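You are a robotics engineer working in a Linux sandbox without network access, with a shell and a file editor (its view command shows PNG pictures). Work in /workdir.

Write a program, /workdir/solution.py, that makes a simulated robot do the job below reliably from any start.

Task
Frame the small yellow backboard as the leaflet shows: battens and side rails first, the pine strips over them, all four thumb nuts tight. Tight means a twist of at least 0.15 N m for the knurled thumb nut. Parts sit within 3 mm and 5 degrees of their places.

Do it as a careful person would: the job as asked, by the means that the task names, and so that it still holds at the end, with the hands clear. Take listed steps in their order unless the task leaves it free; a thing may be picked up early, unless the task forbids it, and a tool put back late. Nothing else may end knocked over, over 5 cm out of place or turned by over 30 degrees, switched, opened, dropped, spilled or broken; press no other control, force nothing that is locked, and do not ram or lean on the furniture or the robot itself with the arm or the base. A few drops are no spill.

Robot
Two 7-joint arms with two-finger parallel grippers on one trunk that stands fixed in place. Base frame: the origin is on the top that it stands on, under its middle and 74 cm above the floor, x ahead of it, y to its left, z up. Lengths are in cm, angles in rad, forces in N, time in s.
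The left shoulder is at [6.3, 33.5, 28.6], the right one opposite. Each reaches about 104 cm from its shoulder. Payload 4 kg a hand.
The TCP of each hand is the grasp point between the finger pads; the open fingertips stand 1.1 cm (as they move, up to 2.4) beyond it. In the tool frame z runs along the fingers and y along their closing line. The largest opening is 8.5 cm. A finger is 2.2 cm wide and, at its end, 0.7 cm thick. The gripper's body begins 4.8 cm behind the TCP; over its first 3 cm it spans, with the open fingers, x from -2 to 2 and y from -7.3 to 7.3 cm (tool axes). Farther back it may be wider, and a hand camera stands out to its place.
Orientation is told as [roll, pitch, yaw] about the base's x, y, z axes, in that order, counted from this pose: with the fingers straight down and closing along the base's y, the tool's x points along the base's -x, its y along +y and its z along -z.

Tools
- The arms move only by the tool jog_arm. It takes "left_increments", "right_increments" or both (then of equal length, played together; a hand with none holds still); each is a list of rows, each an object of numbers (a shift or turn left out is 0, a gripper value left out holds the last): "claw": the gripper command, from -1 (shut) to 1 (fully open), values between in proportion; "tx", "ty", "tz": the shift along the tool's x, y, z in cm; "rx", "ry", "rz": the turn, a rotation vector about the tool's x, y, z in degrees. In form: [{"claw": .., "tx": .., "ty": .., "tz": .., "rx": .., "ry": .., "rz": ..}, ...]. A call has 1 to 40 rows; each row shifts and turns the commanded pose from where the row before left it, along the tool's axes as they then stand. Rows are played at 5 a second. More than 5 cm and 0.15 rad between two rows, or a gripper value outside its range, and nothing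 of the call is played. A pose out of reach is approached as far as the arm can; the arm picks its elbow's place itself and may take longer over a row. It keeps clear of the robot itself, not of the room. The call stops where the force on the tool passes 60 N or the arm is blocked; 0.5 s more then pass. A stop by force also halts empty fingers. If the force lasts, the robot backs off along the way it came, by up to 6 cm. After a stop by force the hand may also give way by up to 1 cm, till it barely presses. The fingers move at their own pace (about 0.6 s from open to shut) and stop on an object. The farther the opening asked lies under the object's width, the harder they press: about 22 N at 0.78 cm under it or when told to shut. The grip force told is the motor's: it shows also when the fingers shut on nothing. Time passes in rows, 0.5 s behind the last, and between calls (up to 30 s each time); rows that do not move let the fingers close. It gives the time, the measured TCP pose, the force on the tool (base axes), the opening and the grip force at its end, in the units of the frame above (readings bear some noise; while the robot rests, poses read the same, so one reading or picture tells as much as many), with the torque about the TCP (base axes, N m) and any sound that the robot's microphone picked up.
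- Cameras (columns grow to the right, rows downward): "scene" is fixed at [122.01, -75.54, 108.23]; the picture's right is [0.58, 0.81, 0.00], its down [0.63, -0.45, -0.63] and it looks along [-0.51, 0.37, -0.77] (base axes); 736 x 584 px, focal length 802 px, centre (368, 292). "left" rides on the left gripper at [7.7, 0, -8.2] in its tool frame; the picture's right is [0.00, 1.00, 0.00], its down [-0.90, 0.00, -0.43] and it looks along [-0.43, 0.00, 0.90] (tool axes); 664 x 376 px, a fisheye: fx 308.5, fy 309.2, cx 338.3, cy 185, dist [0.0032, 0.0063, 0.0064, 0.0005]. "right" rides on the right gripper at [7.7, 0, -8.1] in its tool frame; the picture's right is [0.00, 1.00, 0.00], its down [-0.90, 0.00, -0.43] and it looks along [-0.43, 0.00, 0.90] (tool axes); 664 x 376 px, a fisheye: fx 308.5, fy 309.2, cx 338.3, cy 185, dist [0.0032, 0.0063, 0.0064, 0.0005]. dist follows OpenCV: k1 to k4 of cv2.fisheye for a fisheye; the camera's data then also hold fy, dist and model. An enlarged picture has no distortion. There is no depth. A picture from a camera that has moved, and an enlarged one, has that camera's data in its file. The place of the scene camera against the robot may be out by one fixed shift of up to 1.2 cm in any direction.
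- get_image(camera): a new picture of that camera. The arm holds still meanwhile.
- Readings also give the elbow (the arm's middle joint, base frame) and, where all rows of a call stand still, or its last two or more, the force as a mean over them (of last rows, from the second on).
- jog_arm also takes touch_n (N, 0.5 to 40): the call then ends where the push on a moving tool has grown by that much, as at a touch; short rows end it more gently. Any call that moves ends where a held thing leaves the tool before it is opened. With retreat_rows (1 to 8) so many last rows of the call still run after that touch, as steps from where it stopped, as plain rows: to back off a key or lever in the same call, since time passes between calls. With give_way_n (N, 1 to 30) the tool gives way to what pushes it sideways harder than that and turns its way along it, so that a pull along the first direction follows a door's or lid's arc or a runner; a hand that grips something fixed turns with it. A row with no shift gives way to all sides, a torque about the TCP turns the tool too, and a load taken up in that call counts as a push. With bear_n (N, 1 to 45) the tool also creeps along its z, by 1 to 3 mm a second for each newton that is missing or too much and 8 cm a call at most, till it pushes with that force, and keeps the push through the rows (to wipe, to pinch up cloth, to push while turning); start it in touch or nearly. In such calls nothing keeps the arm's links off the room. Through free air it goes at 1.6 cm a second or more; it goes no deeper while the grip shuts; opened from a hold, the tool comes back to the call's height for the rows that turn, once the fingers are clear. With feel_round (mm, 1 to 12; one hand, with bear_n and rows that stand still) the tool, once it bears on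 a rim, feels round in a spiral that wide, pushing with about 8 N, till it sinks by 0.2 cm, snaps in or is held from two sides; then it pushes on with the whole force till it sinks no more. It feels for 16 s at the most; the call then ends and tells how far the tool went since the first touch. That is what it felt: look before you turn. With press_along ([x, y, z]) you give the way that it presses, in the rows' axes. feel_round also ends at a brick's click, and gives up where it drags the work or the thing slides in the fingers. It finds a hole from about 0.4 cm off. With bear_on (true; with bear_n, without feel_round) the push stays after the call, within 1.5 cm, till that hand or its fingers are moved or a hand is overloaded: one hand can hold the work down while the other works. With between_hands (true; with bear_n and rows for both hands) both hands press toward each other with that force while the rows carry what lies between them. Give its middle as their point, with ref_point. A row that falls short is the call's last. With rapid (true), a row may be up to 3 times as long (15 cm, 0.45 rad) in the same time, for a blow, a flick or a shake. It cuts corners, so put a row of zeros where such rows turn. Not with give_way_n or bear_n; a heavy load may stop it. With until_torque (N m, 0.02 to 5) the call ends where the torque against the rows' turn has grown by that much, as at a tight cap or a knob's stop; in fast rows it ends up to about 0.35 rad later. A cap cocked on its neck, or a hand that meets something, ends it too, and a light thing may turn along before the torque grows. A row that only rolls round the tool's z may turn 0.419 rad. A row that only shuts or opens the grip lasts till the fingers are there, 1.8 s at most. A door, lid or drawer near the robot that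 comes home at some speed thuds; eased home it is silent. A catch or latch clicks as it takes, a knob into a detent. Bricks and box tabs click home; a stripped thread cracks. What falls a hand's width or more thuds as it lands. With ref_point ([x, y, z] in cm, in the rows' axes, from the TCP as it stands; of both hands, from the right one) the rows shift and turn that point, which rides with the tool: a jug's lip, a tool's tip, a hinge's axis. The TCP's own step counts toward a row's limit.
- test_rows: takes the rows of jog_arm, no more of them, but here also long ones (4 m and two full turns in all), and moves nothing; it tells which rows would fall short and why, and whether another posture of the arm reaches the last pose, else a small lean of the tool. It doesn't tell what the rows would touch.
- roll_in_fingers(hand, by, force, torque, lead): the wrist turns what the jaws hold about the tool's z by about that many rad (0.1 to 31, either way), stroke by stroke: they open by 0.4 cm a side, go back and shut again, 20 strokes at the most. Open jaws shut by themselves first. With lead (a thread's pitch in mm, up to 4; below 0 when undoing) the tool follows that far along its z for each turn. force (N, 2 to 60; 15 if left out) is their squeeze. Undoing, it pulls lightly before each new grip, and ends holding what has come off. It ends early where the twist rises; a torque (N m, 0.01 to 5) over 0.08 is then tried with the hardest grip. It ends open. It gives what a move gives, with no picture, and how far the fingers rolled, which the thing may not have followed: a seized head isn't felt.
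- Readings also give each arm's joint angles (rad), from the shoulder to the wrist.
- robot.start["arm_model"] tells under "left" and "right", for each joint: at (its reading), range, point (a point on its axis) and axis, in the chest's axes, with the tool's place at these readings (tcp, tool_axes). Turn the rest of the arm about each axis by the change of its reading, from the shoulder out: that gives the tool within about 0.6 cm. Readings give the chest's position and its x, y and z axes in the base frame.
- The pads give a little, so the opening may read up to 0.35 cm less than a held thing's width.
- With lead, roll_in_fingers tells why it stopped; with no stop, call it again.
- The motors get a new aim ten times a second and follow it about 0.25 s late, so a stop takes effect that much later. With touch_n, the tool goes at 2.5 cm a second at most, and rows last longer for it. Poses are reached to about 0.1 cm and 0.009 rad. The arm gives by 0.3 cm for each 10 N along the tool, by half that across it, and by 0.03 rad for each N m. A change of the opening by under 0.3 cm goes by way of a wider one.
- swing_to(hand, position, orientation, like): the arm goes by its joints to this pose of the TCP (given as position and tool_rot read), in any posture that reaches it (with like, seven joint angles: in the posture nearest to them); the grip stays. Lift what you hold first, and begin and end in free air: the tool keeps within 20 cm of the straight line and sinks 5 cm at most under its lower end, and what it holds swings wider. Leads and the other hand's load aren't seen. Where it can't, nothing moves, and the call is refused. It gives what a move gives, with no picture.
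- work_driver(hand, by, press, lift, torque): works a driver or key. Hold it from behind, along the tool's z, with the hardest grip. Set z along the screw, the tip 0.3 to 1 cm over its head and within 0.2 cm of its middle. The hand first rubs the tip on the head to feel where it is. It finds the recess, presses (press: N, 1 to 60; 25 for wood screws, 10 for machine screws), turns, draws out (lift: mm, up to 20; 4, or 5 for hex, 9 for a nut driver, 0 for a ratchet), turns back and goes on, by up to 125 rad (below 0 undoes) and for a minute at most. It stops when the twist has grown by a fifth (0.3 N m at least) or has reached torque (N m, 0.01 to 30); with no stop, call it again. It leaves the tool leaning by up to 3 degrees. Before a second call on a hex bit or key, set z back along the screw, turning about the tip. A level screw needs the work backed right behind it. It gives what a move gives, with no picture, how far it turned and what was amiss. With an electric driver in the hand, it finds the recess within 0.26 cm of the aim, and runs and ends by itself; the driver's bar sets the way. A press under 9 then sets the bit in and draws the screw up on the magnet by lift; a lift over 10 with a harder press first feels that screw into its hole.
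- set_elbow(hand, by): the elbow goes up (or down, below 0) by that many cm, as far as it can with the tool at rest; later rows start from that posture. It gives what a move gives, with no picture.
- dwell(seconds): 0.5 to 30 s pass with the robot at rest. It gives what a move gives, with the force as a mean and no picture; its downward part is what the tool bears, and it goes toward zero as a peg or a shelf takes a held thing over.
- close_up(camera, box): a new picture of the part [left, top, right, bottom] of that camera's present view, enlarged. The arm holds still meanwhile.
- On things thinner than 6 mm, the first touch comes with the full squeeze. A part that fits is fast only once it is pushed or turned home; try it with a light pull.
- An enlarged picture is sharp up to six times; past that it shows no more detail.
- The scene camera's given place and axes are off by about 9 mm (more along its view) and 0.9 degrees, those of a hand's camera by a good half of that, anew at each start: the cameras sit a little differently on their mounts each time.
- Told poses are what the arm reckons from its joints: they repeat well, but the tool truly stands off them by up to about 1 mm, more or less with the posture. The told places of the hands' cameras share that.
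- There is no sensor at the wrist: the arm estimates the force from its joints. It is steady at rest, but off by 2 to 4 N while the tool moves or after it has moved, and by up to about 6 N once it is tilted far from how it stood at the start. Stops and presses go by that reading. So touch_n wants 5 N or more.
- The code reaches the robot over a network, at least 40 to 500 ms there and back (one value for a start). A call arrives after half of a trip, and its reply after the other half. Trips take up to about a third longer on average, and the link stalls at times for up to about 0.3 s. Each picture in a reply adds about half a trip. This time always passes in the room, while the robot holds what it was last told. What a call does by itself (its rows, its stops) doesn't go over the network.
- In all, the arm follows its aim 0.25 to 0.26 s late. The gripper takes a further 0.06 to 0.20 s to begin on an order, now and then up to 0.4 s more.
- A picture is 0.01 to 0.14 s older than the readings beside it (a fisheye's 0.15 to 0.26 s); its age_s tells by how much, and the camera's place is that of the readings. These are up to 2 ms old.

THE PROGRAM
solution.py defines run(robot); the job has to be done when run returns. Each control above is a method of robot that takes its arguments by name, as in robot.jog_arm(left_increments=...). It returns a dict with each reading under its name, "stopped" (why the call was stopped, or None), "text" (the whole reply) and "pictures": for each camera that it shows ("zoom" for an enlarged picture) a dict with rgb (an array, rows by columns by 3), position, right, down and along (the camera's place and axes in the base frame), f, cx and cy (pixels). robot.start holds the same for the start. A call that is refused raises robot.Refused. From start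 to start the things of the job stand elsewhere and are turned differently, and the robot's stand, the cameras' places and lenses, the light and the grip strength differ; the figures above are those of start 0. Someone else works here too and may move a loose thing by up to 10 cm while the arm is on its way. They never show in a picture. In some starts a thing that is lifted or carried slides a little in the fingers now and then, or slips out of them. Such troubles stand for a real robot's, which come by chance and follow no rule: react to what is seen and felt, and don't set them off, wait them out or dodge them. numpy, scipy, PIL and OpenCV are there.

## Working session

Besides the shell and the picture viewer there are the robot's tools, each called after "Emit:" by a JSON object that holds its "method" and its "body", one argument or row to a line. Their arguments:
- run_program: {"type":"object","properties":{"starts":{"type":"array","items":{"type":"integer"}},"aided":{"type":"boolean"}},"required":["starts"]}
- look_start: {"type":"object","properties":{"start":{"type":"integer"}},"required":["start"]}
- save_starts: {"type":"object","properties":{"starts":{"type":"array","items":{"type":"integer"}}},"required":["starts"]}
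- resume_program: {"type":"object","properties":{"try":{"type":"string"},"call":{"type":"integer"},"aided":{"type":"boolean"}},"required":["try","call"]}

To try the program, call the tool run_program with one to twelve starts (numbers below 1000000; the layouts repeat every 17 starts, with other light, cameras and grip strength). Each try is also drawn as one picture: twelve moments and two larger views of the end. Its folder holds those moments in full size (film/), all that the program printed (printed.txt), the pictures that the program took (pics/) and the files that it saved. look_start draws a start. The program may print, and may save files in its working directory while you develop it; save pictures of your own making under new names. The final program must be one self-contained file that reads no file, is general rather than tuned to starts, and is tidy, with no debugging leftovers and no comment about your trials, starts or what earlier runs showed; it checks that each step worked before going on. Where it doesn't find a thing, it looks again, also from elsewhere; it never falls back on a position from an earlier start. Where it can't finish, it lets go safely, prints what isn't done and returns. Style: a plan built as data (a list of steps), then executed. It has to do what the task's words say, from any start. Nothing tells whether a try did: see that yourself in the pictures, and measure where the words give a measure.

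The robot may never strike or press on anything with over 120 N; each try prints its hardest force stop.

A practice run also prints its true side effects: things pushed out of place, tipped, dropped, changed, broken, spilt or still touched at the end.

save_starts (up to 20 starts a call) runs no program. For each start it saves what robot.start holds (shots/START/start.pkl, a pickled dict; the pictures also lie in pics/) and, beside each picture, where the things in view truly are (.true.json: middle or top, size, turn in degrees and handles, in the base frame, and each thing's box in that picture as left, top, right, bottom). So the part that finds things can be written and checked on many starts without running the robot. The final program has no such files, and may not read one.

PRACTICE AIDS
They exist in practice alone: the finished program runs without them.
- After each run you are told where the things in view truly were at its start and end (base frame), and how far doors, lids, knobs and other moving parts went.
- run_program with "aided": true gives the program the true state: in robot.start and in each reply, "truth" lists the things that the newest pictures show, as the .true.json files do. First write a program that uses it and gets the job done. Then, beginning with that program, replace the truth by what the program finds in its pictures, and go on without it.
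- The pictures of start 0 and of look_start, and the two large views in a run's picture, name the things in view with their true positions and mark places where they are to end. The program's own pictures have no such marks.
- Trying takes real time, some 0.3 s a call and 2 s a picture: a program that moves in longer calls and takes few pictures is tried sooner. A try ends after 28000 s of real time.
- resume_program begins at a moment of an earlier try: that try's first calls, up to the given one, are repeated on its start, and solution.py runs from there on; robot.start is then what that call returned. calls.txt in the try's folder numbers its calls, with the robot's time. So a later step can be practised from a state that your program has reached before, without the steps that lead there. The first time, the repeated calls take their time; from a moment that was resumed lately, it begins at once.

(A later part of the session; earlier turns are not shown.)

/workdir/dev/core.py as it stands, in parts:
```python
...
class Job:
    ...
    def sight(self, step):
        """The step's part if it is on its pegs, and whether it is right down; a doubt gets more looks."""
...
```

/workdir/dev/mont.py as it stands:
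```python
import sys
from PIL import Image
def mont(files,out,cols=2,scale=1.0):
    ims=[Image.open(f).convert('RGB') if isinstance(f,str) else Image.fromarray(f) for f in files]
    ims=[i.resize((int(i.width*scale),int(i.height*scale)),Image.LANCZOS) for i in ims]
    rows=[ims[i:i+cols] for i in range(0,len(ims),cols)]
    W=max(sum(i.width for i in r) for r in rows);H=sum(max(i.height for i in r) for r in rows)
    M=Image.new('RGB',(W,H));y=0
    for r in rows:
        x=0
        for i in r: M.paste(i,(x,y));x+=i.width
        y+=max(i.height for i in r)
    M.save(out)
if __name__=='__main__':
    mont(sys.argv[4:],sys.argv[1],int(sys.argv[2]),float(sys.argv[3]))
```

```bash
cd /workdir; cat src/c_vision.py; cat src/e_arm.py
```

```text
# ---------------------------------------------------------------- fitting shapes to pictures

Match = namedtuple('Match', 'points seen normals targets weights sorts')
LOOSE = np.array([1.0, 1.0, 1.0, 0.3, 0.3, 0.3])
LEVEL = np.array([3.0, 3.0, 0.02, 0.002, 0.002, 0.3])
STEADY = np.array([0.05, 0.05, 0.05, 0.002, 0.002, 0.002])
MOUNT_ERROR = np.array([0.6, 0.6, 0.6, 0.015, 0.015, 0.015])
COARSE, FINE = (0.8, 0.6, 0.4, 0.25, 0.15, 0.1), (0.3, 0.2, 0.1, 0.06)


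class View:
    """An enlarged picture of the hand camera.  `mount` corrects the camera's told pose."""

    def __init__(self, picture, tool, opening, mount):
        left, _, right = np.linalg.svd(np.column_stack([picture[k] for k in ('right', 'down', 'along')]))
        self.told = frame(left @ right, picture['position'])
        self.mount, self.tool = mount, tool
        self.focal, self.centre = picture['f'], np.array([picture['cx'], picture['cy']]) - 0.5
        self.rgb = np.ascontiguousarray(picture['rgb'], np.uint8)
        self.gripper = [(tool @ pose, half + 0.12) for pose, half in gripper_boxes(opening)[:-2]]
        self.blurred = {}

    @property
    def pose(self):
        return self.told @ self.mount

    def tone(self):
        return cv2.LUT(self.rgb, np.log(np.arange(256, dtype=np.float32) + 30))

    def pixels(self, seen):
        return self.centre + self.focal * seen[:, :2] / np.maximum(seen[:, 2:], 0.1)

    def inside(self, pixels, margin):
        return ((pixels > margin) & (pixels < np.array(self.rgb.shape[1::-1]) - 1 - margin)).all(axis=1)

    def shows(self, points, margin=5):
        points = np.atleast_2d(points)
        pixels = self.pixels(apply(invert(self.pose), points))
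        return self.inside(pixels, margin) & ~Boxes(self.gripper).hide(self.pose[:3, 3], points)

    def sample(self, level, pixels):
        """The tone at the pixels, blurred over about `level` pixels; heavy blurs are kept smaller."""
        stride = max(1, level // 2)
        if level not in self.blurred:
            blurred = cv2.GaussianBlur(self.tone(), (0, 0), 0.7 * level)
            self.blurred[level] = np.uint16(1e4 * blurred[::stride, ::stride])
        return np.float32(1e-4) * cv2.remap(self.blurred[level], np.float32(pixels / stride), None, cv2.INTER_LINEAR,
                                            borderMode=cv2.BORDER_REPLICATE)

    def match(self, thing, reach, others=()):
        """Seeks an edge in the picture within reach of each visible edge point of the thing."""
        camera = self.pose
        points, tangents, sorts = thing.shape.outline(apply(invert(thing.pose), camera[:3, 3]))
        relative = invert(camera) @ thing.pose
        seen = apply(relative, points)
        pixels = self.pixels(seen)
        along = self.pixels(apply(relative, points + 0.01 * tangents)) - pixels
        length = np.linalg.norm(along, axis=1) + 1e-9
        keep = (seen[:, 2] > 2) & self.inside(pixels, 4) & (length * seen[:, 2] > 0.002 * self.focal)
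        if keep.any():
            keep[keep] = ~Boxes(self.gripper + thing.boxes() + list(others)).hide(
                camera[:3, 3], apply(thing.pose, points[keep]))
        if keep.sum() < 6:
            return None
        points, seen, pixels, sorts = points[keep], seen[keep], pixels[keep], sorts[keep]
        along = along[keep] / length[keep, None]
        normals = np.c_[-along[:, 1], along[:, 0]]
        span = np.maximum(2.0, reach * self.focal / seen[:, 2])
        span[sorts == HOLE] = np.minimum(span, 0.4 * self.focal / seen[:, 2])[sorts == HOLE]
        level = int(2 ** np.clip(np.round(np.log2(np.median(span) / 6)), 0, 4))
        steps = np.linspace(-1, 1, 25)
        grid = pixels[:, None] + (steps * span[:, None])[..., None] * normals[:, None]
        across, lengthwise = (
            np.linalg.norm(self.sample(level, grid + level * d[:, None])
                           - self.sample(level, grid - level * d[:, None]), axis=2)
            for d in (normals, along))
        contrast = across - 0.6 * lengthwise
        before, here, after = across[:, :-2], across[:, 1:-1], across[:, 2:]
        firm = np.clip(contrast[:, 1:-1], 0, None) * ((here > before) & (here >= after))
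        best = (np.sqrt(firm) * np.exp(-0.7 * steps[1:-1] ** 2)).argmax(axis=1)
        before, here, after, firm = (a[np.arange(len(best)), best] for a in (before, here, after, firm))
        finer = np.clip(0.5 * (after - before) / np.maximum(2 * here - before - after, 1e-6), -0.5, 0.5)
        offsets = (steps[best + 1] + finer / 12) * span
        weights = firm ** 2 / (firm ** 2 + 0.07 ** 2)
        return Match(points, seen, normals, pixels + offsets[:, None] * normals, weights, sorts)

    def errors(self, match, pose):
        """How far (cm) each matched point lies off its edge, and how that grows as it moves."""
        seen = apply(invert(self.pose) @ pose, match.points)
        depth = match.seen[:, 2]
        errors = ((self.pixels(seen) - match.targets) * match.normals).sum(1) * depth / self.focal
        slopes = np.c_[match.normals, -(match.normals * seen[:, :2]).sum(1) / seen[:, 2]]
        return errors, slopes, seen


def adjust(entries, reach, mount=None):
    """Least-squares steps that bring things, and the mount if given, to their matched edges.

    An entry holds a thing, its (view, match) pairs, its expected pose and its freedom about that.
    """
    for _ in range(2):
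        strength = np.concatenate([freedom for *_, freedom in entries] + [MOUNT_ERROR]) ** -2.0
        drift = [to_twist(invert(prior) @ thing.pose) for thing, _, prior, _ in entries]
        drift.append(np.zeros(6) if mount is None else to_twist(mount))
        matrix, vector = np.diag(strength), strength * np.concatenate(drift)
        for i, (thing, matches, _, _) in enumerate(entries):
            columns = np.r_[6 * i:6 * i + 6, -6:0]
            for view, match in matches:
                if match is None:
                    continue
                errors, slopes, seen = view.errors(match, thing.pose)
                own = slopes @ (invert(view.pose) @ thing.pose)[:3, :3]
                camera = -np.c_[slopes, np.cross(seen, slopes)] * (mount is not None)
                rows = np.c_[own, np.cross(match.points, own), camera]
                noise = np.maximum(0.5 * reach, 0.7 * seen[:, 2] / view.focal)
                weights = match.weights / (noise ** 2 + 2 * errors ** 2) / 2
                matrix[np.ix_(columns, columns)] += rows.T @ (weights[:, None] * rows)
                vector[columns] += rows.T @ (weights * errors)
        steps = -np.linalg.solve(matrix, vector).reshape(-1, 6)
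        for (thing, *_), step in zip(entries, steps):
            thing.pose = thing.pose @ from_twist(step)
        if mount is not None:
            mount[:] = mount @ from_twist(steps[-1])


def fit(thing, views, reaches, freedom=LOOSE, others=()):
    """Moves the thing until its edges meet those in the views, and returns its score.

    `freedom` tells how far it may be expected to be from where it began, in its own axes.
    """
    prior = thing.pose
    for reach in reaches:
        adjust([(thing, [(view, view.match(thing, reach, others)) for view in views], prior, freedom)], reach)
    return rate(thing, views, others)


def fit_mount(things, views, mount):
    """Refines the camera's mount together with level things that several views show."""
    priors = [thing.pose for thing in things]
    for reach in (0.5, *FINE):
        adjust([(thing, [(view, view.match(thing, reach)) for view in views], prior, LEVEL)
                for thing, prior in zip(things, priors)], reach, mount)


def support(thing, views, others=()):
    """For each sort of edge: the share that the views bear out, and how many points they show."""
    found, shown = np.zeros(4), np.zeros(4)
    for view in views:
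        match = view.match(thing, 0.15, others)
        if match is not None:
            errors = view.errors(match, thing.pose)[0]
            close = np.exp(-(errors / (0.05 + 1.0 * match.seen[:, 2] / view.focal)) ** 2)
            found += np.bincount(match.sorts, match.weights * close, 4)
            shown += np.bincount(match.sorts, minlength=4)
    return found / np.maximum(shown, 1), shown


def rate(thing, views, others=()):
    """Scores a thing from 0 to 1; every sort of edge has to be there, and enough of it in view."""
    shares, shown = support(thing, views, others)
    weights = np.minimum(shown / (30, 7, 12, 20), 1)
    mean = np.exp((weights * np.log(shares + 0.02)).sum() / max(weights.sum(), 1e-9))
    thing.score = float(mean * min(1.0, weights.sum() / 1.8))
    return thing.score


# ---------------------------------------------------------------- the right arm

DOWN = turn('y', 180)
SHOULDER, HAND_LENGTH = np.array([6.0, -33.0, 28.6]), 31.0
NEAREST, FARTHEST = 25.0, 72.8      # from the shoulder to the wrist
CAMERA = np.array([7.7, 0.0, -8.2])
WIDE_OPEN, TIP = 8.5, finger_reach(0)
WIDE, TALL, CLOSE = (188, 0, 488, 260), (200, 0, 476, 340), (268, 130, 408, 310)    # parts of the picture


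class Setback(Exception):
    """An attempt has failed, and another may follow."""


FAILURES = (Setback, ValueError, cv2.error)     # a fit that breaks down fails the attempt too


def tool_pose(place, yaw, lean=0.0, roll=0.0):
    return frame(place=place) @ turn('z', yaw) @ turn('y', lean) @ turn('x', roll) @ DOWN


def posture(poses):
    """For tool poses: the wrist's range and bearing from the shoulder, the tool's height, its yaw
    from that bearing (0 to 360, as the last joint turns), its lean and roll, and the arm's span."""
    poses = np.reshape(poses, (-1, 4, 4))
    wrist = poses[:, :3, 3] - HAND_LENGTH * poses[:, :3, 2] - SHOULDER
    bearing = np.degrees(np.arctan2(wrist[:, 1], wrist[:, 0]))
    axes = poses @ DOWN
    yaw, lean, roll = np.degrees([np.arctan2(axes[:, 1, 0], axes[:, 0, 0]), np.arcsin(np.clip(-axes[:, 2, 0], -1, 1)),
                                  np.arctan2(axes[:, 2, 1], axes[:, 2, 2])])
    return np.c_[np.hypot(wrist[:, 0], wrist[:, 1]), bearing, poses[:, 2, 3], (yaw - bearing) % 360, lean, roll,
                 np.linalg.norm(wrist, axis=1)]


def in_reach(poses, margin=0.0):
    """Whether the arm gets to the poses with its wrist on its own side and its last joint free."""
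    radius, bearing, _, yaw, lean, roll, span = posture(poses).T
    aside = SHOULDER[1] + radius * np.sin(np.radians(bearing))
    return ((span > NEAREST + margin) & (span < FARTHEST - margin) & (aside < 2) & (abs(bearing - 10) < 85)
            & (abs(yaw - 180) < 150) & (lean > -35) & (lean < 73) & (abs(roll) < 52))


def drawn_in(pose):
    """The pose, shifted level toward the shoulder if it lies beyond reach."""
    radius, bearing, *_, span = posture(pose)[0]
    excess = max(0.0, span - FARTHEST) * span / radius
    return frame(place=-excess * turn('z', bearing)[:3, 0]) @ pose


def between(start, end, shares):
    """Poses on the way from one to another; the wrist goes straight but keeps off the shoulder."""
    radii, bearings, heights, yaws, leans, rolls, _ = posture([start, end]).T
    wrists = radii * np.exp(1j * np.radians(bearings))
    poses = []
    for share in shares:
        wrist, height, yaw, lean, roll = (first + share * (last - first)
                                          for first, last in (wrists, heights, yaws + bearings, leans, rolls))
        wrist *= max(1.0, min(*radii, 32.0) / abs(wrist))
        pose = tool_pose((0, 0, height), yaw, lean, roll)
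        pose[:2, 3] = SHOULDER[:2] + (wrist.real, wrist.imag) + HAND_LENGTH * pose[:2, 2]
        poses.append(pose)
    return poses


def stages(start, end):
    """Poses from one to another, close enough together to tell whether the way is clear."""
    count = 5 + norm(end[:3, 3] - start[:3, 3]) / 1.5 + abs(np.diff(posture([start, end])[:, 3])[0]) / 6
    return between(start, end, np.linspace(0, 1, int(count)))


def twists_through(poses):
    return np.array([to_twist(invert(a) @ b) for a, b in zip(poses, poses[1:])])


def rows_through(poses):
    """One row for each step from a pose to the next."""
    return [dict(zip(('tx', 'ty', 'tz', 'rx', 'ry', 'rz'), np.r_[twist[:3], np.degrees(twist[3:])].tolist()))
            for twist in twists_through(poses)]


def rows_between(start, end, step, swing=0.14):
    """Rows that ease in and out, none of them longer than `step` or turning more than `swing` rad."""
    count = 1
    while True:
        speeds = np.minimum(3, np.minimum(np.arange(count), np.arange(count)[::-1]) + 1)
        poses = between(start, end, np.r_[0, np.cumsum(speeds)] / speeds.sum())
        excess = (np.linalg.norm(twists_through(poses).reshape(-1, 2, 3), axis=2) / (step, swing)).max()
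        if excess <= 1:
            return rows_through(poses)
        count = max(count + 1, int(count * excess * 0.9))


def claw(opening):
    return float(np.clip(2 * opening / WIDE_OPEN - 1, -1, 1))


class Hand:
    """The right hand: its readings, its moves and its camera."""

    def __init__(self, robot):
        self.robot, self.readings = robot, dict(robot.start)
        self.mount = np.eye(4)
        self.holding = False

    def pose_of(self, side):
        rotation = Rotation.from_euler('xyz', self.readings[side + '_tool_rot']).as_matrix()
        return frame(rotation, self.readings[side + '_position']) @ DOWN

    @property
    def pose(self):
        return self.pose_of('right')

    @property
    def opening(self):
        return self.readings['right_opening']

    @property
    def joints(self):
        return self.readings['right_joint angles']

    @property
    def wrist_is_over(self):
        """Whether the wrist has gone over to its other side, where the last joint has little room."""
        return abs(self.joints[4]) > 2.0 and self.joints[5] < 0

    def ask(self, control, **arguments):
        try:
            return getattr(self.robot, control)(**arguments)
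        except self.robot.Refused as refusal:
            raise Setback(f'{control} was refused: {refusal}') from refusal

    def call(self, control, **arguments):
        """Runs a control; returns whether it ended at the touch or twist that was asked for."""
        reply = self.ask(control, **arguments)
        self.readings.update(reply)
        stopped = reply.get('stopped') or ''
        if 'left the tool' in stopped:
            if self.holding:
                self.holding = False
                raise Setback('the part slipped out of the fingers')
            return self.call(control, **arguments) if control != 'jog_arm' else False
        if stopped and 'asked' not in stopped and 'feel_round' not in arguments:
            raise Setback(stopped)
        return bool(stopped)

    def jog(self, rows, **options):
        return any(self.call('jog_arm', right_increments=rows[i:i + 40], **options) for i in range(0, len(rows), 40))

    def move(self, *poses, step=None, opening=None, **options):
        """Goes through the poses; returns whether a touch ended the move."""
        step = step or (2.5 if self.holding else 4.5)
        route = [self.pose, *poses]
        rows = [row for start, end in zip(route, route[1:]) for row in rows_between(start, end, step)]
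        if opening is not None:
            rows[0]['claw'] = claw(opening)
        return self.jog(rows, **options)

    def rise(self, height, step=1.5):
        self.move(shift(z=height) @ self.pose, step=step)

    def bear_down(self, force, rows, **options):
        self.jog([{}] * rows, bear_n=force, press_along=(-self.pose[2, :3]).tolist(), **options)

    def settle(self, goal, lever, tolerance=0.05):
        """Corrects the pose till points at the lever's length from the TCP are within tolerance."""
        for _ in range(5):
            error = to_twist(invert(self.pose) @ goal)
            if norm(error[:2]) + lever * abs(error[5]) < tolerance and abs(error[2]) < 0.15:
                break
            self.jog(rows_between(self.pose, goal, 1.0) + [{}])

    def can_follow(self, *poses):
        route = [self.pose, *poses]
        rows = [row for start, end in zip(route, route[1:]) for row in rows_between(start, end, 15, 0.7)]
        return 'fall short' not in self.ask('test_rows', right_increments=rows[:40])['text']

    def lift_elbow(self):
        """Brings the elbow back up if it has wandered aside."""
        if abs(self.joints[2]) > 0.6 and tilt(self.pose) < 25:
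            with contextlib.suppress(Setback):
                self.call('set_elbow', hand='right', by=15)

    def unwind(self):
        """Rolls the empty hand back till its last joint is well clear of its stop."""
        angle = np.degrees(min(0.0, self.joints[6] + 0.6))
        count = int(-angle / 20)
        if count:
            self.jog([{'rz': float(angle / (count + 1))}] * (count + 1))

    def set_opening(self, opening):
        self.jog([{'claw': claw(opening)}, {}])

    def pinch(self, drawing_back):
        """Shuts the fingers; drawing back meanwhile keeps their tips from going deeper."""
        rows = []
        if drawing_back:
            openings = np.linspace(self.opening, 2.9, int((self.opening - 2.9) / 0.45) + 1)
            steps = -np.diff([finger_reach(opening) for opening in openings], append=TIP)
            rows = [{'claw': claw(opening), 'tz': float(step)} for opening, step in zip(openings, steps)]
        self.jog(rows + [{'claw': -1.0}, {}])

    def let_go(self, opening):
        self.holding = False
        self.set_opening(opening)

    def look(self, box):
        self.jog([{}])
        picture = self.ask('close_up', camera='right', box=list(box))['pictures']['zoom']
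        return View(picture, self.pose, self.opening, self.mount)
```

```bash
cd /workdir; python3 dev/mont.py /tmp/m.png 2 1 runs/034_start1040/pics/203_zoom.png runs/034_start1040/pics/211_zoom.png runs/034_start1040/pics/215_zoom.png runs/034_start1040/pics/222_zoom.png; ls runs/034_start1040/pics | grep png | sed -n 38,50p; cat dev/off.py; cat dev/build.sh; cat dev/e.py dev/ed.py 2>/dev/null | head -40; ls dev; ls runs | wc -l; du -sh runs
```

```text
222_zoom.png
227_zoom.png
237_zoom.png
251_zoom.png
254_zoom.png
257_zoom.png
261_zoom.png
269_zoom.png
272_zoom.png
292_zoom.png
295_zoom.png
299_zoom.png
314_zoom.png
import sys,pickle,json,time,numpy as np,cv2
sys.path.insert(0,'/workdir/dev')
from core import *
import core
from mont import mont
SIGNS = np.array(list(itertools.product((-1, 1), repeat=3)))
DOWN_=np.diag([-1.,1,-1])
def toolpose(s,h='right'): return frame(Rotation.from_euler('xyz',s[h+'_tool_rot']).as_matrix()@DOWN_,s[h+'_position'])
def load(run,mount=None):
    mount=np.eye(4) if mount is None else mount
    L=pickle.load(open(run+'/log.pkl','rb'))
    V=[]
    for l in L:
        if l['cam']=='right' and l['box'] is not None:
            v=View(l['pic'],toolpose(l['state']),l['state']['right_opening'],mount); v.rgb=l['pic']['rgb']; V.append(v)
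    return V,mount
NM={'small yellow backboard':'backboard','yellow frame batten':'batten','brown side rail':'side rail','short pine cover strip':'short strip','long pine cover strip':'long strip','knurled thumb nut':'nut','picture frame leaflet':'leaf','frame work board':'work'}
def truth(start):
    t=json.load(open(f'/workdir/shots/{start%17}/pics/000_scene.true.json'))['things']
    return [(NM[x['name']],np.array(x['centre']),x['yaw'],x['tilt']) for x in t]
def draw(v,things,scale=1,others=(),boxes=False):
    im=cv2.resize(v.rgb,None,fx=scale,fy=scale,interpolation=cv2.INTER_CUBIC)
    for t in things:
        m=v.match(t,0.15,others)
        if m is None: continue
        for p,w in zip(v.pixels(m.seen),m.weights):
            cv2.circle(im,(int((p[0]+.5)*scale),int((p[1]+.5)*scale)),1,(0,0,255) if w>.4 else (255,0,0),-1)
    if boxes:
        for T,h in v.gripper:
            P=v.pixels(apply(invert(v.pose)@T,SIGNS*h))*scale
            for i in range(8):
                for j in (1,2,4):
                    if not i&j and abs(P[[i,i|j]]).max()<5000: cv2.line(im,tuple(P[i].astype(int)),tuple(P[i|j].astype(int)),(0,255,0),1)
    return im
STARTS=[17,19,20,21,22,24,26,28,29,30,31,32]
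def loadv(run):
    L=pickle.load(open(f'/workdir/runs/{run}/views.pkl','rb')); V=[]
    class Lazy(list):
        def __getitem__(s,i):
            l=list.__getitem__(s,i)
            pic=dict(l['pic'],rgb=cv2.imdecode(l['pic']['rgb'],1)[...,::-1].copy())
            v=View(pic,l['tool'],l['opening'],l['mount'].copy()); v.rgb=pic['rgb']; v.call=l['call']; v.opening=l['opening']; return v
    return Lazy(L)
#!/bin/bash
# usage: dev/build.sh [tail files...]  -> core.py (importable) and solution.py (core + tails)
cd /workdir; cat src/[a-z]_*.py > dev/core.py
if [ "$1" != "-n" ]; then cat dev/core.py "$@" > solution.py; fi
from ed import *
sub('src/g_job.py','''        for rise, round_about in sorted(itertools.product((0, 1.5, 3, 4.5, 6, 8, 11, 15, 20), (0, 5)), key=sum):
''','''        for rise, detour in sorted(itertools.product((0, 1.5, 3, 4.5, 6, 8, 11, 15, 20), DETOURS),
                                   key=lambda way: way[0] + way[1].cost):
''')
sub('src/g_job.py','''            if round_about:
                poses[1:1] = [frame(pose[:3, :3], (*MIDDLE, pose[2, 3])) for pose in poses]
''','''            poses[1:1] = detour.through(*poses)
''')
sub('src/g_job.py','''MIDDLE = (55, -20)  # where there is room to turn a held bar
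''','')
sub('src/f_plan.py','''def plan_low_way(start, goal, room):''','''def by_the_middle(*ends):
    """Over the middle of the table, where there is room to turn a held bar."""
    return [frame(pose[:3, :3], (55, -20, pose[2, 3])) for pose in ends]


def bulging(x, y):
    return lambda *ends: [shift(x, y) @ between(*ends, [0.5])[0]]


DETOURS = [Detour(0, lambda *ends: []), Detour(5, by_the_middle)] \\
    + [Detour(30, bulging(x, y)) for x, y in ((0, -7), (0, 7), (7, 0), (-7, 0))]


def plan_low_way(start, goal, room):''')
sub('src/f_plan.py','''Shove = namedtuple('Shove', 'pose way on_top result')
''','''Shove = namedtuple('Shove', 'pose way on_top result')
Detour = namedtuple('Detour', 'cost through')
''')
sub('src/f_plan.py','for room in (2.8, 2.0, 1.2):','for room in (2.8, 2.0, 1.2, 0.7):')
def sub(f,a,b):
    f='/workdir/'+f; s=open(f).read(); assert s.count(a)==1,(f,a,s.count(a)); open(f,'w').write(s.replace(a,b))
def cut(f,a,b,new):
    f='/workdir/'+f; s=open(f).read(); assert s.count(a)==1,(f,a); i=s.index(a); j=s.index(b,i+1) if b else len(s); open(f,'w').write(s[:i]+new+s[j:])
build.sh
core.py
core_old.py
dims.py
e.py
ed.py
f0.py
f1.py
final_v1.py
final_v2.py
final_v3.py
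gs.py
lg.sh
lib0.py
lq.sh
m.py
m0.png
m1.png
m2.png
mont.py
off.py
op.py
p1.py
p2.py
q.py
sk.py
t1.py
t10.py
t11.py
t12.py
t13.py
t14.py
t15.py
t16.py
t17.py
t18.py
t19.py
t2.py
t20.py
t21.py
t22.py
t23.py
t24.py
t25.py
t3.py
t4.py
t5.py
t7.py
t8.py
t9.py
tab.py
trace.py
v1.py
v2.py
v3.py
v4.py
v5.py
v6.py
x1.py
x2.py
x3.py
x4.py
x5.py
x6.py
x7.py
159
7.0G	runs
```

View /tmp/m.png

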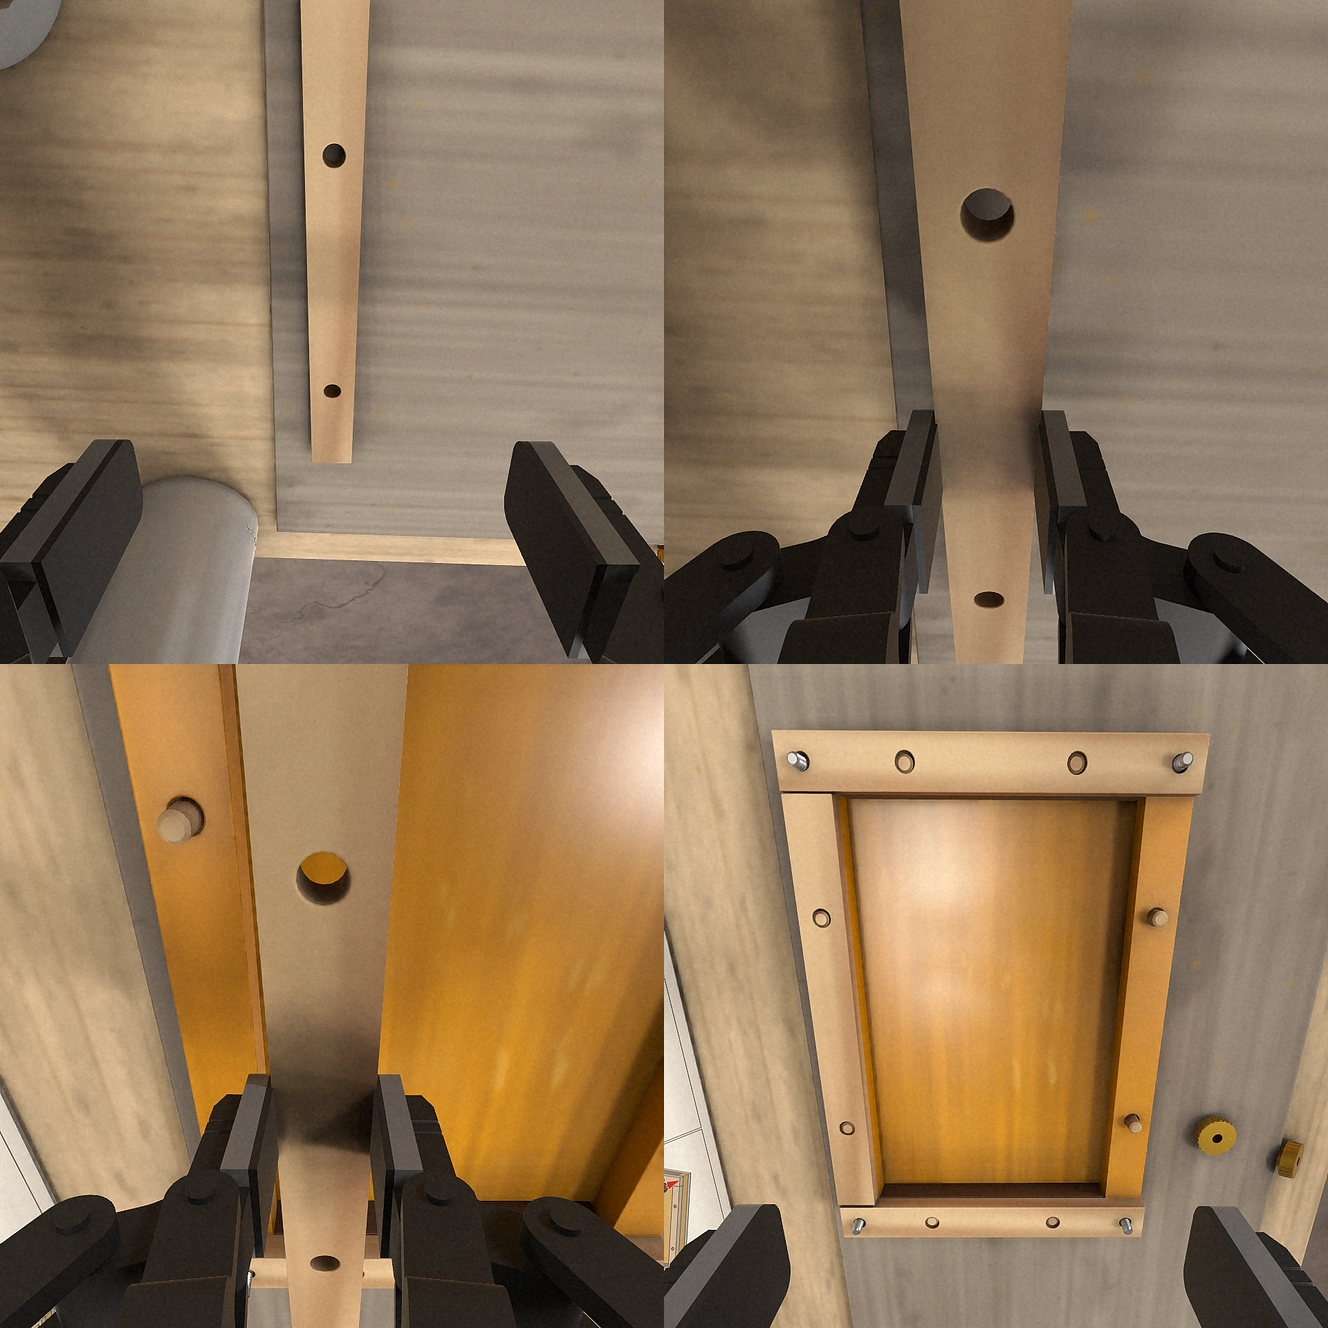

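```bash
cd /workdir; timeout 550 python3 dev/t21.py 034_start1040 212 > /dev/null 2>&1; grep -n "STEP 7" /tmp/out.txt | head; sed -n '/STEP 7 fit long strip attempt 0/,/STEP 8/p' /tmp/out.txt | cut -c1-220 | head -90
```

```text
354:=== STEP 7 fit long strip attempt 0 after call 192
373:=== STEP 7 fit long strip attempt 1 after call 199
462:=== STEP 7 fit long strip attempt 2 after call 242
521:=== STEP 7 fit long strip attempt 3 after call 271
609:=== STEP 7 fit long strip attempt 4 after call 312
675:=== STEP 7 fit long strip attempt 5 after call 346
=== STEP 7 fit long strip attempt 0 after call 192
 way clear
OUT OF STEP 218 test_rows ['jog_arm', 'jog_arm', 'close_up', 'jog_arm']
 grasp long strip[61.4,-29.01,1.5] h0.2 T0 s0.93 -> c0.0 [61.4,-29.01,3.55] yaw180.2 l-0.0 r0.0 d56 o4.2 skew0 x0.0
   #194 jog_11  [61.4,-29.01,16.55] yaw180.2 l-0.0 r0.0 d59 F[0.,0.,0.] Mz0.00 o8.50 q[0.,0.,0.,0.,0.,0.,0.] t0/39 
OUT OF STEP 220 jog_arm ['close_up', 'jog_arm', 'jog_arm', 'close_up']
   #195 jog_1  [61.4,-29.01,16.55] yaw180.2 l-0.0 r0.0 d59 F[0.,0.,0.] Mz0.00 o8.50 q[0.,0.,0.,0.,0.,0.,0.] t0/39 
OUT OF STEP 221 close_up ['jog_arm', 'jog_arm', 'close_up', 'test_rows']
   pic 254_zoom.json off 17.6
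   #196 PIC 38
 recheck long strip[61.4,-29.01,1.5] h0.2 T0 s0.00
 search  missing []
   #197 jog_7  [51.84,-21.,33.59] yaw180.0 l10.0 r0.0 d55 F[0.,0.,0.] Mz0.00 o8.50 q[0.,0.,0.,0.,0.,0.,0.] t0/39 
   #198 jog_1  [51.84,-21.,33.59] yaw180.0 l10.0 r0.0 d55 F[0.,0.,0.] Mz0.00 o8.50 q[0.,0.,0.,0.,0.,0.,0.] t0/39 
   pic 257_zoom.json off 8.4
   #199 PIC 39
 search  missing []
 !! pick the long strip is no longer where it was
 !! carry_out the long strip is no longer where it was
=== STEP 7 fit long strip attempt 1 after call 199
OUT OF STEP 224 jog_arm ['test_rows', 'jog_arm', 'jog_arm', 'close_up']
   #200 jog_14  [52.,-26.,30.] yaw90.0 l-0.0 r-0.0 d57 F[0.,0.,0.] Mz0.00 o8.50 q[0.,0.,0.,0.,0.,0.,0.] t0/39 
OUT OF STEP 225 swing_to ['jog_arm', 'jog_arm', 'close_up', 'test_rows']
   #201 swin {'position': [52, -26, 30], 'orientation': [0, 0, 1.5707963267948966], 'like': [0.15, 0.45, 0, 1.4, 0, 1.3, -1.7]} [52.,-26.,30.] yaw90.0 l-0.0 r0.0 d57 F[0.,0.,0.] Mz0.00 o8.50 q[0.,0.,0.,0.,0.,0.,0.] t0/39
   #202 jog_4  [51.81,-14.22,26.67] yaw90.0 l-0.0 r0.0 d57 F[0.,0.,0.] Mz0.00 o8.50 q[0.,0.,0.,0.,0.,0.,0.] t0/39 
OUT OF STEP 227 jog_arm ['close_up', 'test_rows', 'jog_arm', 'jog_arm']
   #203 jog_1  [51.81,-14.22,26.67] yaw90.0 l-0.0 r0.0 d57 F[0.,0.,0.] Mz0.00 o8.50 q[0.,0.,0.,0.,0.,0.,0.] t0/39 
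OUT OF STEP 228 close_up ['test_rows', 'jog_arm', 'jog_arm', 'jog_arm']
   pic 261_zoom.json off 17.0
   #204 PIC 40
 overlook backboard[51.8,-12.86,1.77] h-0.4 T0 s0.76
 SIGHT none
OUT OF STEP 228 jog_arm ['test_rows', 'jog_arm', 'jog_arm', 'jog_arm']
   #205 jog_7  [52.64,-13.85,26.57] yaw130.0 l-0.0 r0.0 d58 F[0.,0.,0.] Mz0.00 o8.50 q[0.,0.,0.,0.,0.,0.,0.] t0/39 
   #206 jog_1  [52.64,-13.85,26.57] yaw130.0 l-0.0 r0.0 d58 F[0.,0.,0.] Mz0.00 o8.50 q[0.,0.,0.,0.,0.,0.,0.] t0/39 
OUT OF STEP 230 close_up ['jog_arm', 'jog_arm', 'jog_arm', 'jog_arm']
   pic 269_zoom.json off 28.2
   #207 PIC 41
   #208 jog_7  [52.,-20.3,29.8] yaw90.0 l-0.0 r-0.0 d58 F[0.,0.,0.] Mz0.00 o8.50 q[0.,0.,0.,0.,0.,0.,0.] t0/40 
   #209 jog_1  [52.,-20.3,29.8] yaw90.0 l-0.0 r-0.0 d58 F[0.,0.,0.] Mz0.00 o8.50 q[0.,0.,0.,0.,0.,0.,0.] t0/40 
   pic 272_zoom.json off 33.9
   #210 PIC 42
 overlook backboard[51.82,-12.77,1.78] h-0.1 T0 s0.71
 SIGHT none
   #211 jog_20  [52.65,-11.78,26.58] yaw230.0 l-0.0 r0.0 d59 F[0.,0.,0.] Mz0.00 o8.50 q[0.,0.,0.,0.,0.,0.,0.] t0/40 
   #212 jog_1  [52.65,-11.78,26.58] yaw230.0 l-0.0 r0.0 d59 F[0.,0.,0.] Mz0.00 o8.50 q[0.,0.,0.,0.,0.,0.,0.] t0/40 
OUT OF STEP 240 close_up ['roll_in_fingers', 'jog_arm', 'set_elbow', 'jog_arm']
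   pic 292_zoom.json off 7.8
   #213 PIC 43
 overlook backboard[51.78,-12.98,1.83] h-0.2 T0 s0.81
 SIGHT none
   #214 jog_21  [55.1,-22.47,27.8] yaw78.0 l-0.0 r-0.0 d59 F[0.,0.,0.] Mz0.00 o8.50 q[0.,0.,0.,0.,0.,0.,0.] t0/41 
   #215 jog_1  [55.1,-22.47,27.8] yaw78.0 l-0.0 r-0.0 d59 F[0.,0.,0.] Mz0.00 o8.50 q[0.,0.,0.,0.,0.,0.,0.] t0/41 
   pic 295_zoom.json off 33.3
   #216 PIC 44
OUT OF STEP 258 jog_arm ['test_rows', 'jog_arm', 'jog_arm', 'close_up']
   #217 jog_14  [33.81,-20.15,34.11] yaw168.0 l-9.0 r0.0 d50 F[0.,0.,0.] Mz0.00 o8.50 q[0.,0.,0.,0.,0.,0.,0.] t0/41 
   #218 jog_1  [33.81,-20.15,34.11] yaw168.0 l-9.0 r0.0 d50 F[0.,0.,0.] Mz0.00 o8.50 q[0.,0.,0.,0.,0.,0.,0.] t0/41 
OUT OF STEP 260 close_up ['jog_arm', 'close_up', 'test_rows', 'jog_arm']
   pic 299_zoom.json off 43.4
   #219 PIC 45
OUT OF STEP 262 jog_arm ['test_rows', 'jog_arm', 'jog_arm', 'jog_arm']
   #220 jog_14  [27.37,-17.21,29.95] yaw258.0 l-0.0 r-11.0 d44 F[0.,0.,0.] Mz0.00 o8.50 q[0.,0.,0.,0.,0.,0.,0.] t0/41 
   #221 jog_1  [27.37,-17.21,29.95] yaw258.0 l-0.0 r-11.0 d44 F[0.,0.,0.] Mz0.00 o8.50 q[0.,0.,0.,0.,0.,0.,0.] t0/41 
OUT OF STEP 264 close_up ['jog_arm', 'jog_arm', 'jog_arm', 'jog_arm']
   pic 314_zoom.json off 24.7
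   #222 PIC 46
   #223 jog_8  [51.9,-16.53,25.8] yaw258.0 l-0.0 r0.0 d56 F[0.,0.,0.] Mz0.00 o8.50 q[0.,0.,0.,0.,0.,0.,0.] t0/41 
   #224 jog_1  [51.9,-16.53,25.8] yaw258.0 l-0.0 r0.0 d56 F[0.,0.,0.] Mz0.00 o8.50 q[0.,0.,0.,0.,0.,0.,0.] t0/41 
   pic 317_zoom.json off 23.1
   #225 PIC 47
   #226 jog_14  [53.48,-21.72,31.59] yaw168.0 l10.0 r-0.0 d55 F[0.,0.,0.] Mz0.00 o8.50 q[0.,0.,0.,0.,0.,0.,0.] t0/41 
   #227 jog_1  [53.48,-21.72,31.59] yaw168.0 l10.0 r-0.0 d55 F[0.,0.,0.] Mz0.00 o8.50 q[0.,0.,0.,0.,0.,0.,0.] t0/41 
   pic 320_zoom.json off 7.2
   #228 PIC 48
   #229 jog_9  [82.43,-20.86,30.51] yaw178.0 l22.0 r0.0 d73 F[0.,0.,0.] Mz0.00 o8.50 q[0.,0.,0.,0.,0.,0.,0.] t0/41 
   #230 jog_1  [82.43,-20.86,30.51] yaw178.0 l22.0 r0.0 d73 F[0.,0.,0.] Mz0.00 o8.50 q[0.,0.,0.,0.,0.,0.,0.] t0/41 
   pic 323_zoom.json off 29.9
   #231 PIC 49
   #232 jog_10  [78.09,-29.3,27.31] yaw118.0 l25.0 r-0.0 d73 F[0.,0.,0.] Mz0.00 o8.50 q[0.,0.,0.,0.,0.,0.,0.] t0/41 
   #233 jog_1  [78.09,-29.3,27.31] yaw118.0 l25.0 r-0.0 d73 F[0.,0.,0.] Mz0.00 o8.50 q[0.,0.,0.,0.,0.,0.,0.] t0/41 
   pic 326_zoom.json off 34.6
   #234 PIC 50
 search nut[71.11,-36.08,0.6] h-0.1 T0 s0.94; nut[61.73,-34.14,1.27] h-0.3 T90 s0.87; nut[41.65,-33.58,1.13] h-0.4 T49 s0.81; nut[42.8,-31.64,3.49] h-0.5 T51 s0.84; long strip[53.21,6.4,1.41] h179.6 T59 s0.56 missing []
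SURVEY mount[0.15,0.859,0.083,0.006,0.002,-0.004] backboard[51.77,-13.,1.82] h-0.1 T0 s0.76 work board[106.86,-17.13,0.9] h-0.4 T0 s0.50
  nut[71.11,-36.08,0.6] h-0.1 T0 s0.94
  nut[61.73,-34.14,1.27] h-0.3 T90 s0.87
  nut[41.65,-33.58,1.13] h-0.4 T49 s0.81
  nut[42.8,-31.64,3.49] h-0.5 T51 s0.84
  long strip[53.21,6.4,1.41] h179.6 T59 s0.56
```

```bash
cd /workdir; R=runs/034_start1040/pics; python3 dev/mont.py /tmp/m.png 4 0.5 $R/227_zoom.png $R/237_zoom.png $R/251_zoom.png $R/254_zoom.png $R/257_zoom.png $R/261_zoom.png $R/269_zoom.png $R/272_zoom.png; sed -n '/STEP 6 fit long strip attempt 0/,/STEP 7/p' /tmp/out.txt | cut -c1-200 | grep -v "^   #" | head -50
```

```text
=== STEP 6 fit long strip attempt 0 after call 158
 way clear
 grasp long strip[15.,-13.05,1.44] h92.5 T0 s0.90 -> c0.7 [14.98,-12.67,3.65] yaw272.5 l-10.0 r-0.0 d28 o4.2 skew0 x0.0
   pic 203_zoom.json off 0.2
 recheck long strip[15.05,-13.02,1.48] h92.5 T0 s0.93
 search  missing []
 grasp long strip[15.05,-13.02,1.48] h92.5 T0 s0.93 -> c0.4 [15.03,-12.65,3.69] yaw272.5 l-10.0 r-0.0 d28 o4.2 skew0 x0.0
   pic 211_zoom.json off 0.2
 held before [0.01,0.,2.24] rot[0.,10.,0.]
 held [-0.02,0.02,2.17] rot[-0.1,9.9,0.] s0.93 handy=True
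 way clear
 ROUTE ['[15.03,-12.65,11.19] yaw272.5 l-10.0 r-0.0 d30', '[52.25,-7.7,11.19] yaw179.5 l-10.0 r0.2 d59', '[52.25,-7.7,9.71] yaw179.5 l-10.0 r0.2 d59'] start 3.47 box[0.,0.,20.][5.5,3.4,20.] goal 2.15 
   pic 215_zoom.json off 0.2
 held before [-0.02,0.02,2.17] rot[-0.1,9.9,0.]
 held [0.,-0.05,1.96] rot[-0.1,10.3,-0.2] s0.94 handy=False
 !! line_up the long strip has shifted in the fingers
 !! carry_out the long strip has shifted in the fingers
=== STEP 6 fit long strip attempt 1 after call 173
 ROUTE ['[52.25,-7.7,10.55] yaw179.5 l-10.0 r0.2 d59', '[61.75,-29.06,10.55] yaw180.0 l-10.3 r-0.1 d63', '[61.75,-29.06,6.05] yaw180.0 l-10.3 r-0.1 d62'] start 2.08 box[64.7,-4.2,3.9][0.2,0.2,2.1] goa
OUT OF STEP 185 test_rows ['jog_arm', 'jog_arm', 'jog_arm', 'jog_arm']
 ROUTE ['[52.25,-7.7,10.55] yaw179.5 l-10.0 r0.2 d59', '[61.75,-29.06,10.55] yaw180.0 l-10.3 r-0.1 d63', '[61.75,-29.06,6.05] yaw180.0 l-10.3 r-0.1 d62'] start 2.08 box[64.7,-4.2,3.9][0.2,0.2,2.1] goa
 set down long strip[61.4,-29.01,1.5] h0.2 T0 s0.93
OUT OF STEP 191 swing_to ['close_up', 'test_rows', 'jog_arm', 'jog_arm']
OUT OF STEP 192 jog_arm ['test_rows', 'jog_arm', 'jog_arm', 'close_up']
OUT OF STEP 194 close_up ['jog_arm', 'close_up', 'test_rows', 'jog_arm']
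   pic 222_zoom.json off 12.8
 overlook backboard[51.86,-12.89,1.78] h-0.6 T0 s0.83
 SIGHT long strip[51.93,-4.13,4.26] h-0.5 T1 s0.96 gap0.21 err[-0.03,-0.05,0.11,0.,0.01,0.]
OUT OF STEP 192 jog_arm ['test_rows', 'jog_arm', 'jog_arm', 'close_up']
OUT OF STEP 194 close_up ['jog_arm', 'close_up', 'test_rows', 'jog_arm']
   pic 227_zoom.json off 35.0
OUT OF STEP 196 jog_arm ['test_rows', 'jog_arm', 'jog_arm', 'jog_arm']
OUT OF STEP 198 close_up ['jog_arm', 'jog_arm', 'jog_arm', 'test_rows']
   pic 237_zoom.json off 36.5
OUT OF STEP 205 jog_arm ['test_rows', 'jog_arm', 'jog_arm', 'jog_arm']
OUT OF STEP 207 close_up ['jog_arm', 'jog_arm', 'jog_arm', 'jog_arm']
   pic 251_zoom.json off 13.8
 overlook backboard[51.81,-12.92,1.87] h-0.5 T0 s0.78
 SIGHT long strip[51.95,-4.18,4.33] h0.1 T2 s0.94 gap0.40 err[0.05,-0.06,0.08,-0.01,0.03,0.01]
=== STEP 7 fit long strip attempt 0 after call 192
```

View /tmp/m.png

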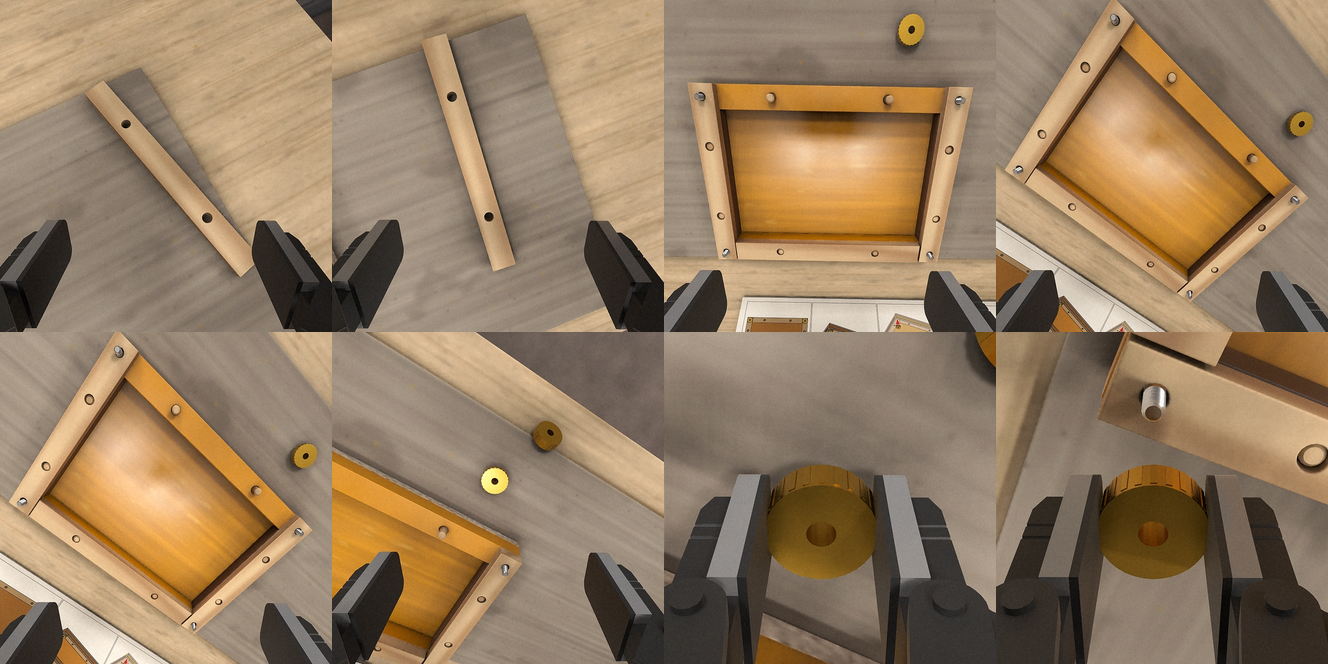

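```bash
cd /workdir
ls runs/*/views.pkl | wc -l; ls runs/*/views.pkl | cut -d/ -f2 | tr '\n' ' '; grep -n -B3 -A2 "SIGHT" runs/031_start330/out.txt | cut -c1-150 | head -40; cat runs/034_start1040/pics/254_zoom.json
```

```text
105
011_start35 011_start36 011_start40 011_start47 012_start53 012_start57 012_start58 012_start66 013_start53 013_start57 013_start58 013_start60 014_start51 014_start52 015_start1 015_start17 015_start6 016_start70 016_start77 016_start79 016_start80 017_start172 017_start174 017_start175 017_start176 017_start178 017_start181 017_start185 017_start186 018_start189 018_start190 018_start192 018_start193 018_start202 018_start210 018_start219 018_start227 019_start238 019_start239 019_start240 019_start241 019_start242 019_start243 019_start244 019_start245 019_start246 019_start248 019_start251 019_start253 020_start258 020_start262 020_start264 020_start266 020_start267 020_start268 020_start269 020_start271 021_start264 022_start274 022_start275 022_start277 022_start278 022_start279 022_start281 022_start283 022_start284 022_start286 022_start287 022_start288 024_start1006 024_start1014 024_start300 024_start301 024_start302 024_start303 024_start304 024_start305 024_start306 024_start308 025_start305 026_start1006 027_start307 027_start309 027_start310 027_start311 027_start312 027_start313 027_start314 027_start315 027_start316 027_start319 027_start321 029_start1022 030_start1022 031_start1022 031_start278 031_start330 031_start331 031_start332 031_start333 031_start334 031_start335 031_start336 031_start337 032_start336 75-   #50 jog_1  [53.25,-12.41,26.56] yaw180.3 l-0.0 r0.0 d59 F[-2.,2.,-1.] Mz0.30 o8.53 q[0.3,0.5,-0.2,1.3,0.1,1.3,-0.5] t98/302 
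76-   #51 PIC 10
77- overlook backboard[51.98,-12.47,1.75] h-0.0 T0 s0.65
78: SIGHT batten[52.,-3.68,2.62] h0.0 T1 s0.91 gap-0.02 err[0.03,-0.01,-0.04,0.02,0.,0.]
79-=== STEP 1 fit batten attempt 0 after call 51
80- way clear
--
110-   #73 jog_1  [53.32,-12.49,26.48] yaw180.0 l-0.2 r0.0 d59 F[0.,1.,-1.] Mz0.33 o8.53 q[0.6,0.5,0.3,1.3,-0.1,1.3,-0.3] t130/366 
111-   #74 PIC 14
112- overlook backboard[52.,-12.46,1.71] h0.0 T0 s0.74
113: SIGHT batten[51.95,-21.26,2.6] h0.1 T1 s0.91 gap0.02 err[-0.06,0.,0.,-0.01,0.,0.]
114-=== STEP 2 fit side rail attempt 0 after call 74
115- way clear
--
150-   #101 jog_1  [51.97,-13.76,26.46] yaw89.9 l-0.1 r0.1 d58 F[2.,1.,0.] Mz0.22 o8.53 q[0.6,0.5,0.4,1.4,-0.2,1.3,-1.8] t172/447 
151-   #102 PIC 18
152- overlook backboard[51.98,-12.44,1.72] h-0.1 T0 s0.74
153: SIGHT side rail[39.34,-12.48,2.98] h90.3 T2 s0.88 gap0.48 err[-0.07,-0.16,0.36,0.02,0.02,0.01]
154-=== STEP 3 fit side rail attempt 0 after call 102
155- way clear
--
184-   #123 jog_1  [51.85,-13.67,26.5] yaw90.0 l0.2 r-0.1 d58 F[-1.,2.,0.] Mz0.17 o8.53 q[0.6,0.5,0.4,1.4,-0.2,1.3,-1.8] t203/507 
185-   #124 PIC 22
186- overlook backboard[52.04,-12.45,1.72] h-0.1 T0 s0.72
187: SIGHT side rail[64.88,-12.46,2.69] h90.1 T1 s0.81 gap0.11 err[0.01,-0.04,0.08,-0.02,0.,0.]
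188-=== STEP 4 fit short strip attempt 0 after call 124
189- way clear
--
219-   #146 jog_1  [52.04,-13.59,26.54] yaw90.2 l0.3 r0.0 d58 F[1.,2.,0.] Mz0.16 o8.53 q[0.6,0.5,0.3,1.4,-0.1,1.3,-1.9] t233/569 
220-   #147 PIC 26
221- overlook backboard[52.01,-12.45,1.78] h-0.1 T0 s0.62
222: SIGHT short strip[39.19,-12.5,4.16] h89.9 T1 s0.89 gap-0.01 err[-0.07,0.02,-0.03,0.01,0.,0.]
223-=== STEP 5 fit short strip attempt 0 after call 147
224- way clear
--
258-   #173 jog_1  [51.96,-13.68,26.55] yaw89.6 l-0.1 r-0.2 d58 F[0.,0.,0.] Mz0.28 o8.53 q[0.6,0.5,0.3,1.4,-0.1,1.3,-1.9] t268/645 
259-   #174 PIC 30
260- overlook backboard[52.03,-12.47,1.79] h-0.0 T0 s0.62
261: SIGHT short strip[64.86,-12.49,4.13] h89.7 T1 s0.86 gap-0.04 err[-0.02,-0.03,-0.07,-0.01,0.,0.]
262-=== STEP 6 fit long strip attempt 0 after call 174
{"position": [57.77, -19.96, 34.67], "right": [-0.7646, -0.6445, 0.0017], "down": [-0.5807, 0.6899, 0.4323], "along": [-0.2798, 0.3296, -0.9018], "f": 546.4, "cx": 332.6, "cy": 462.7, "age_s": 0.242}
```

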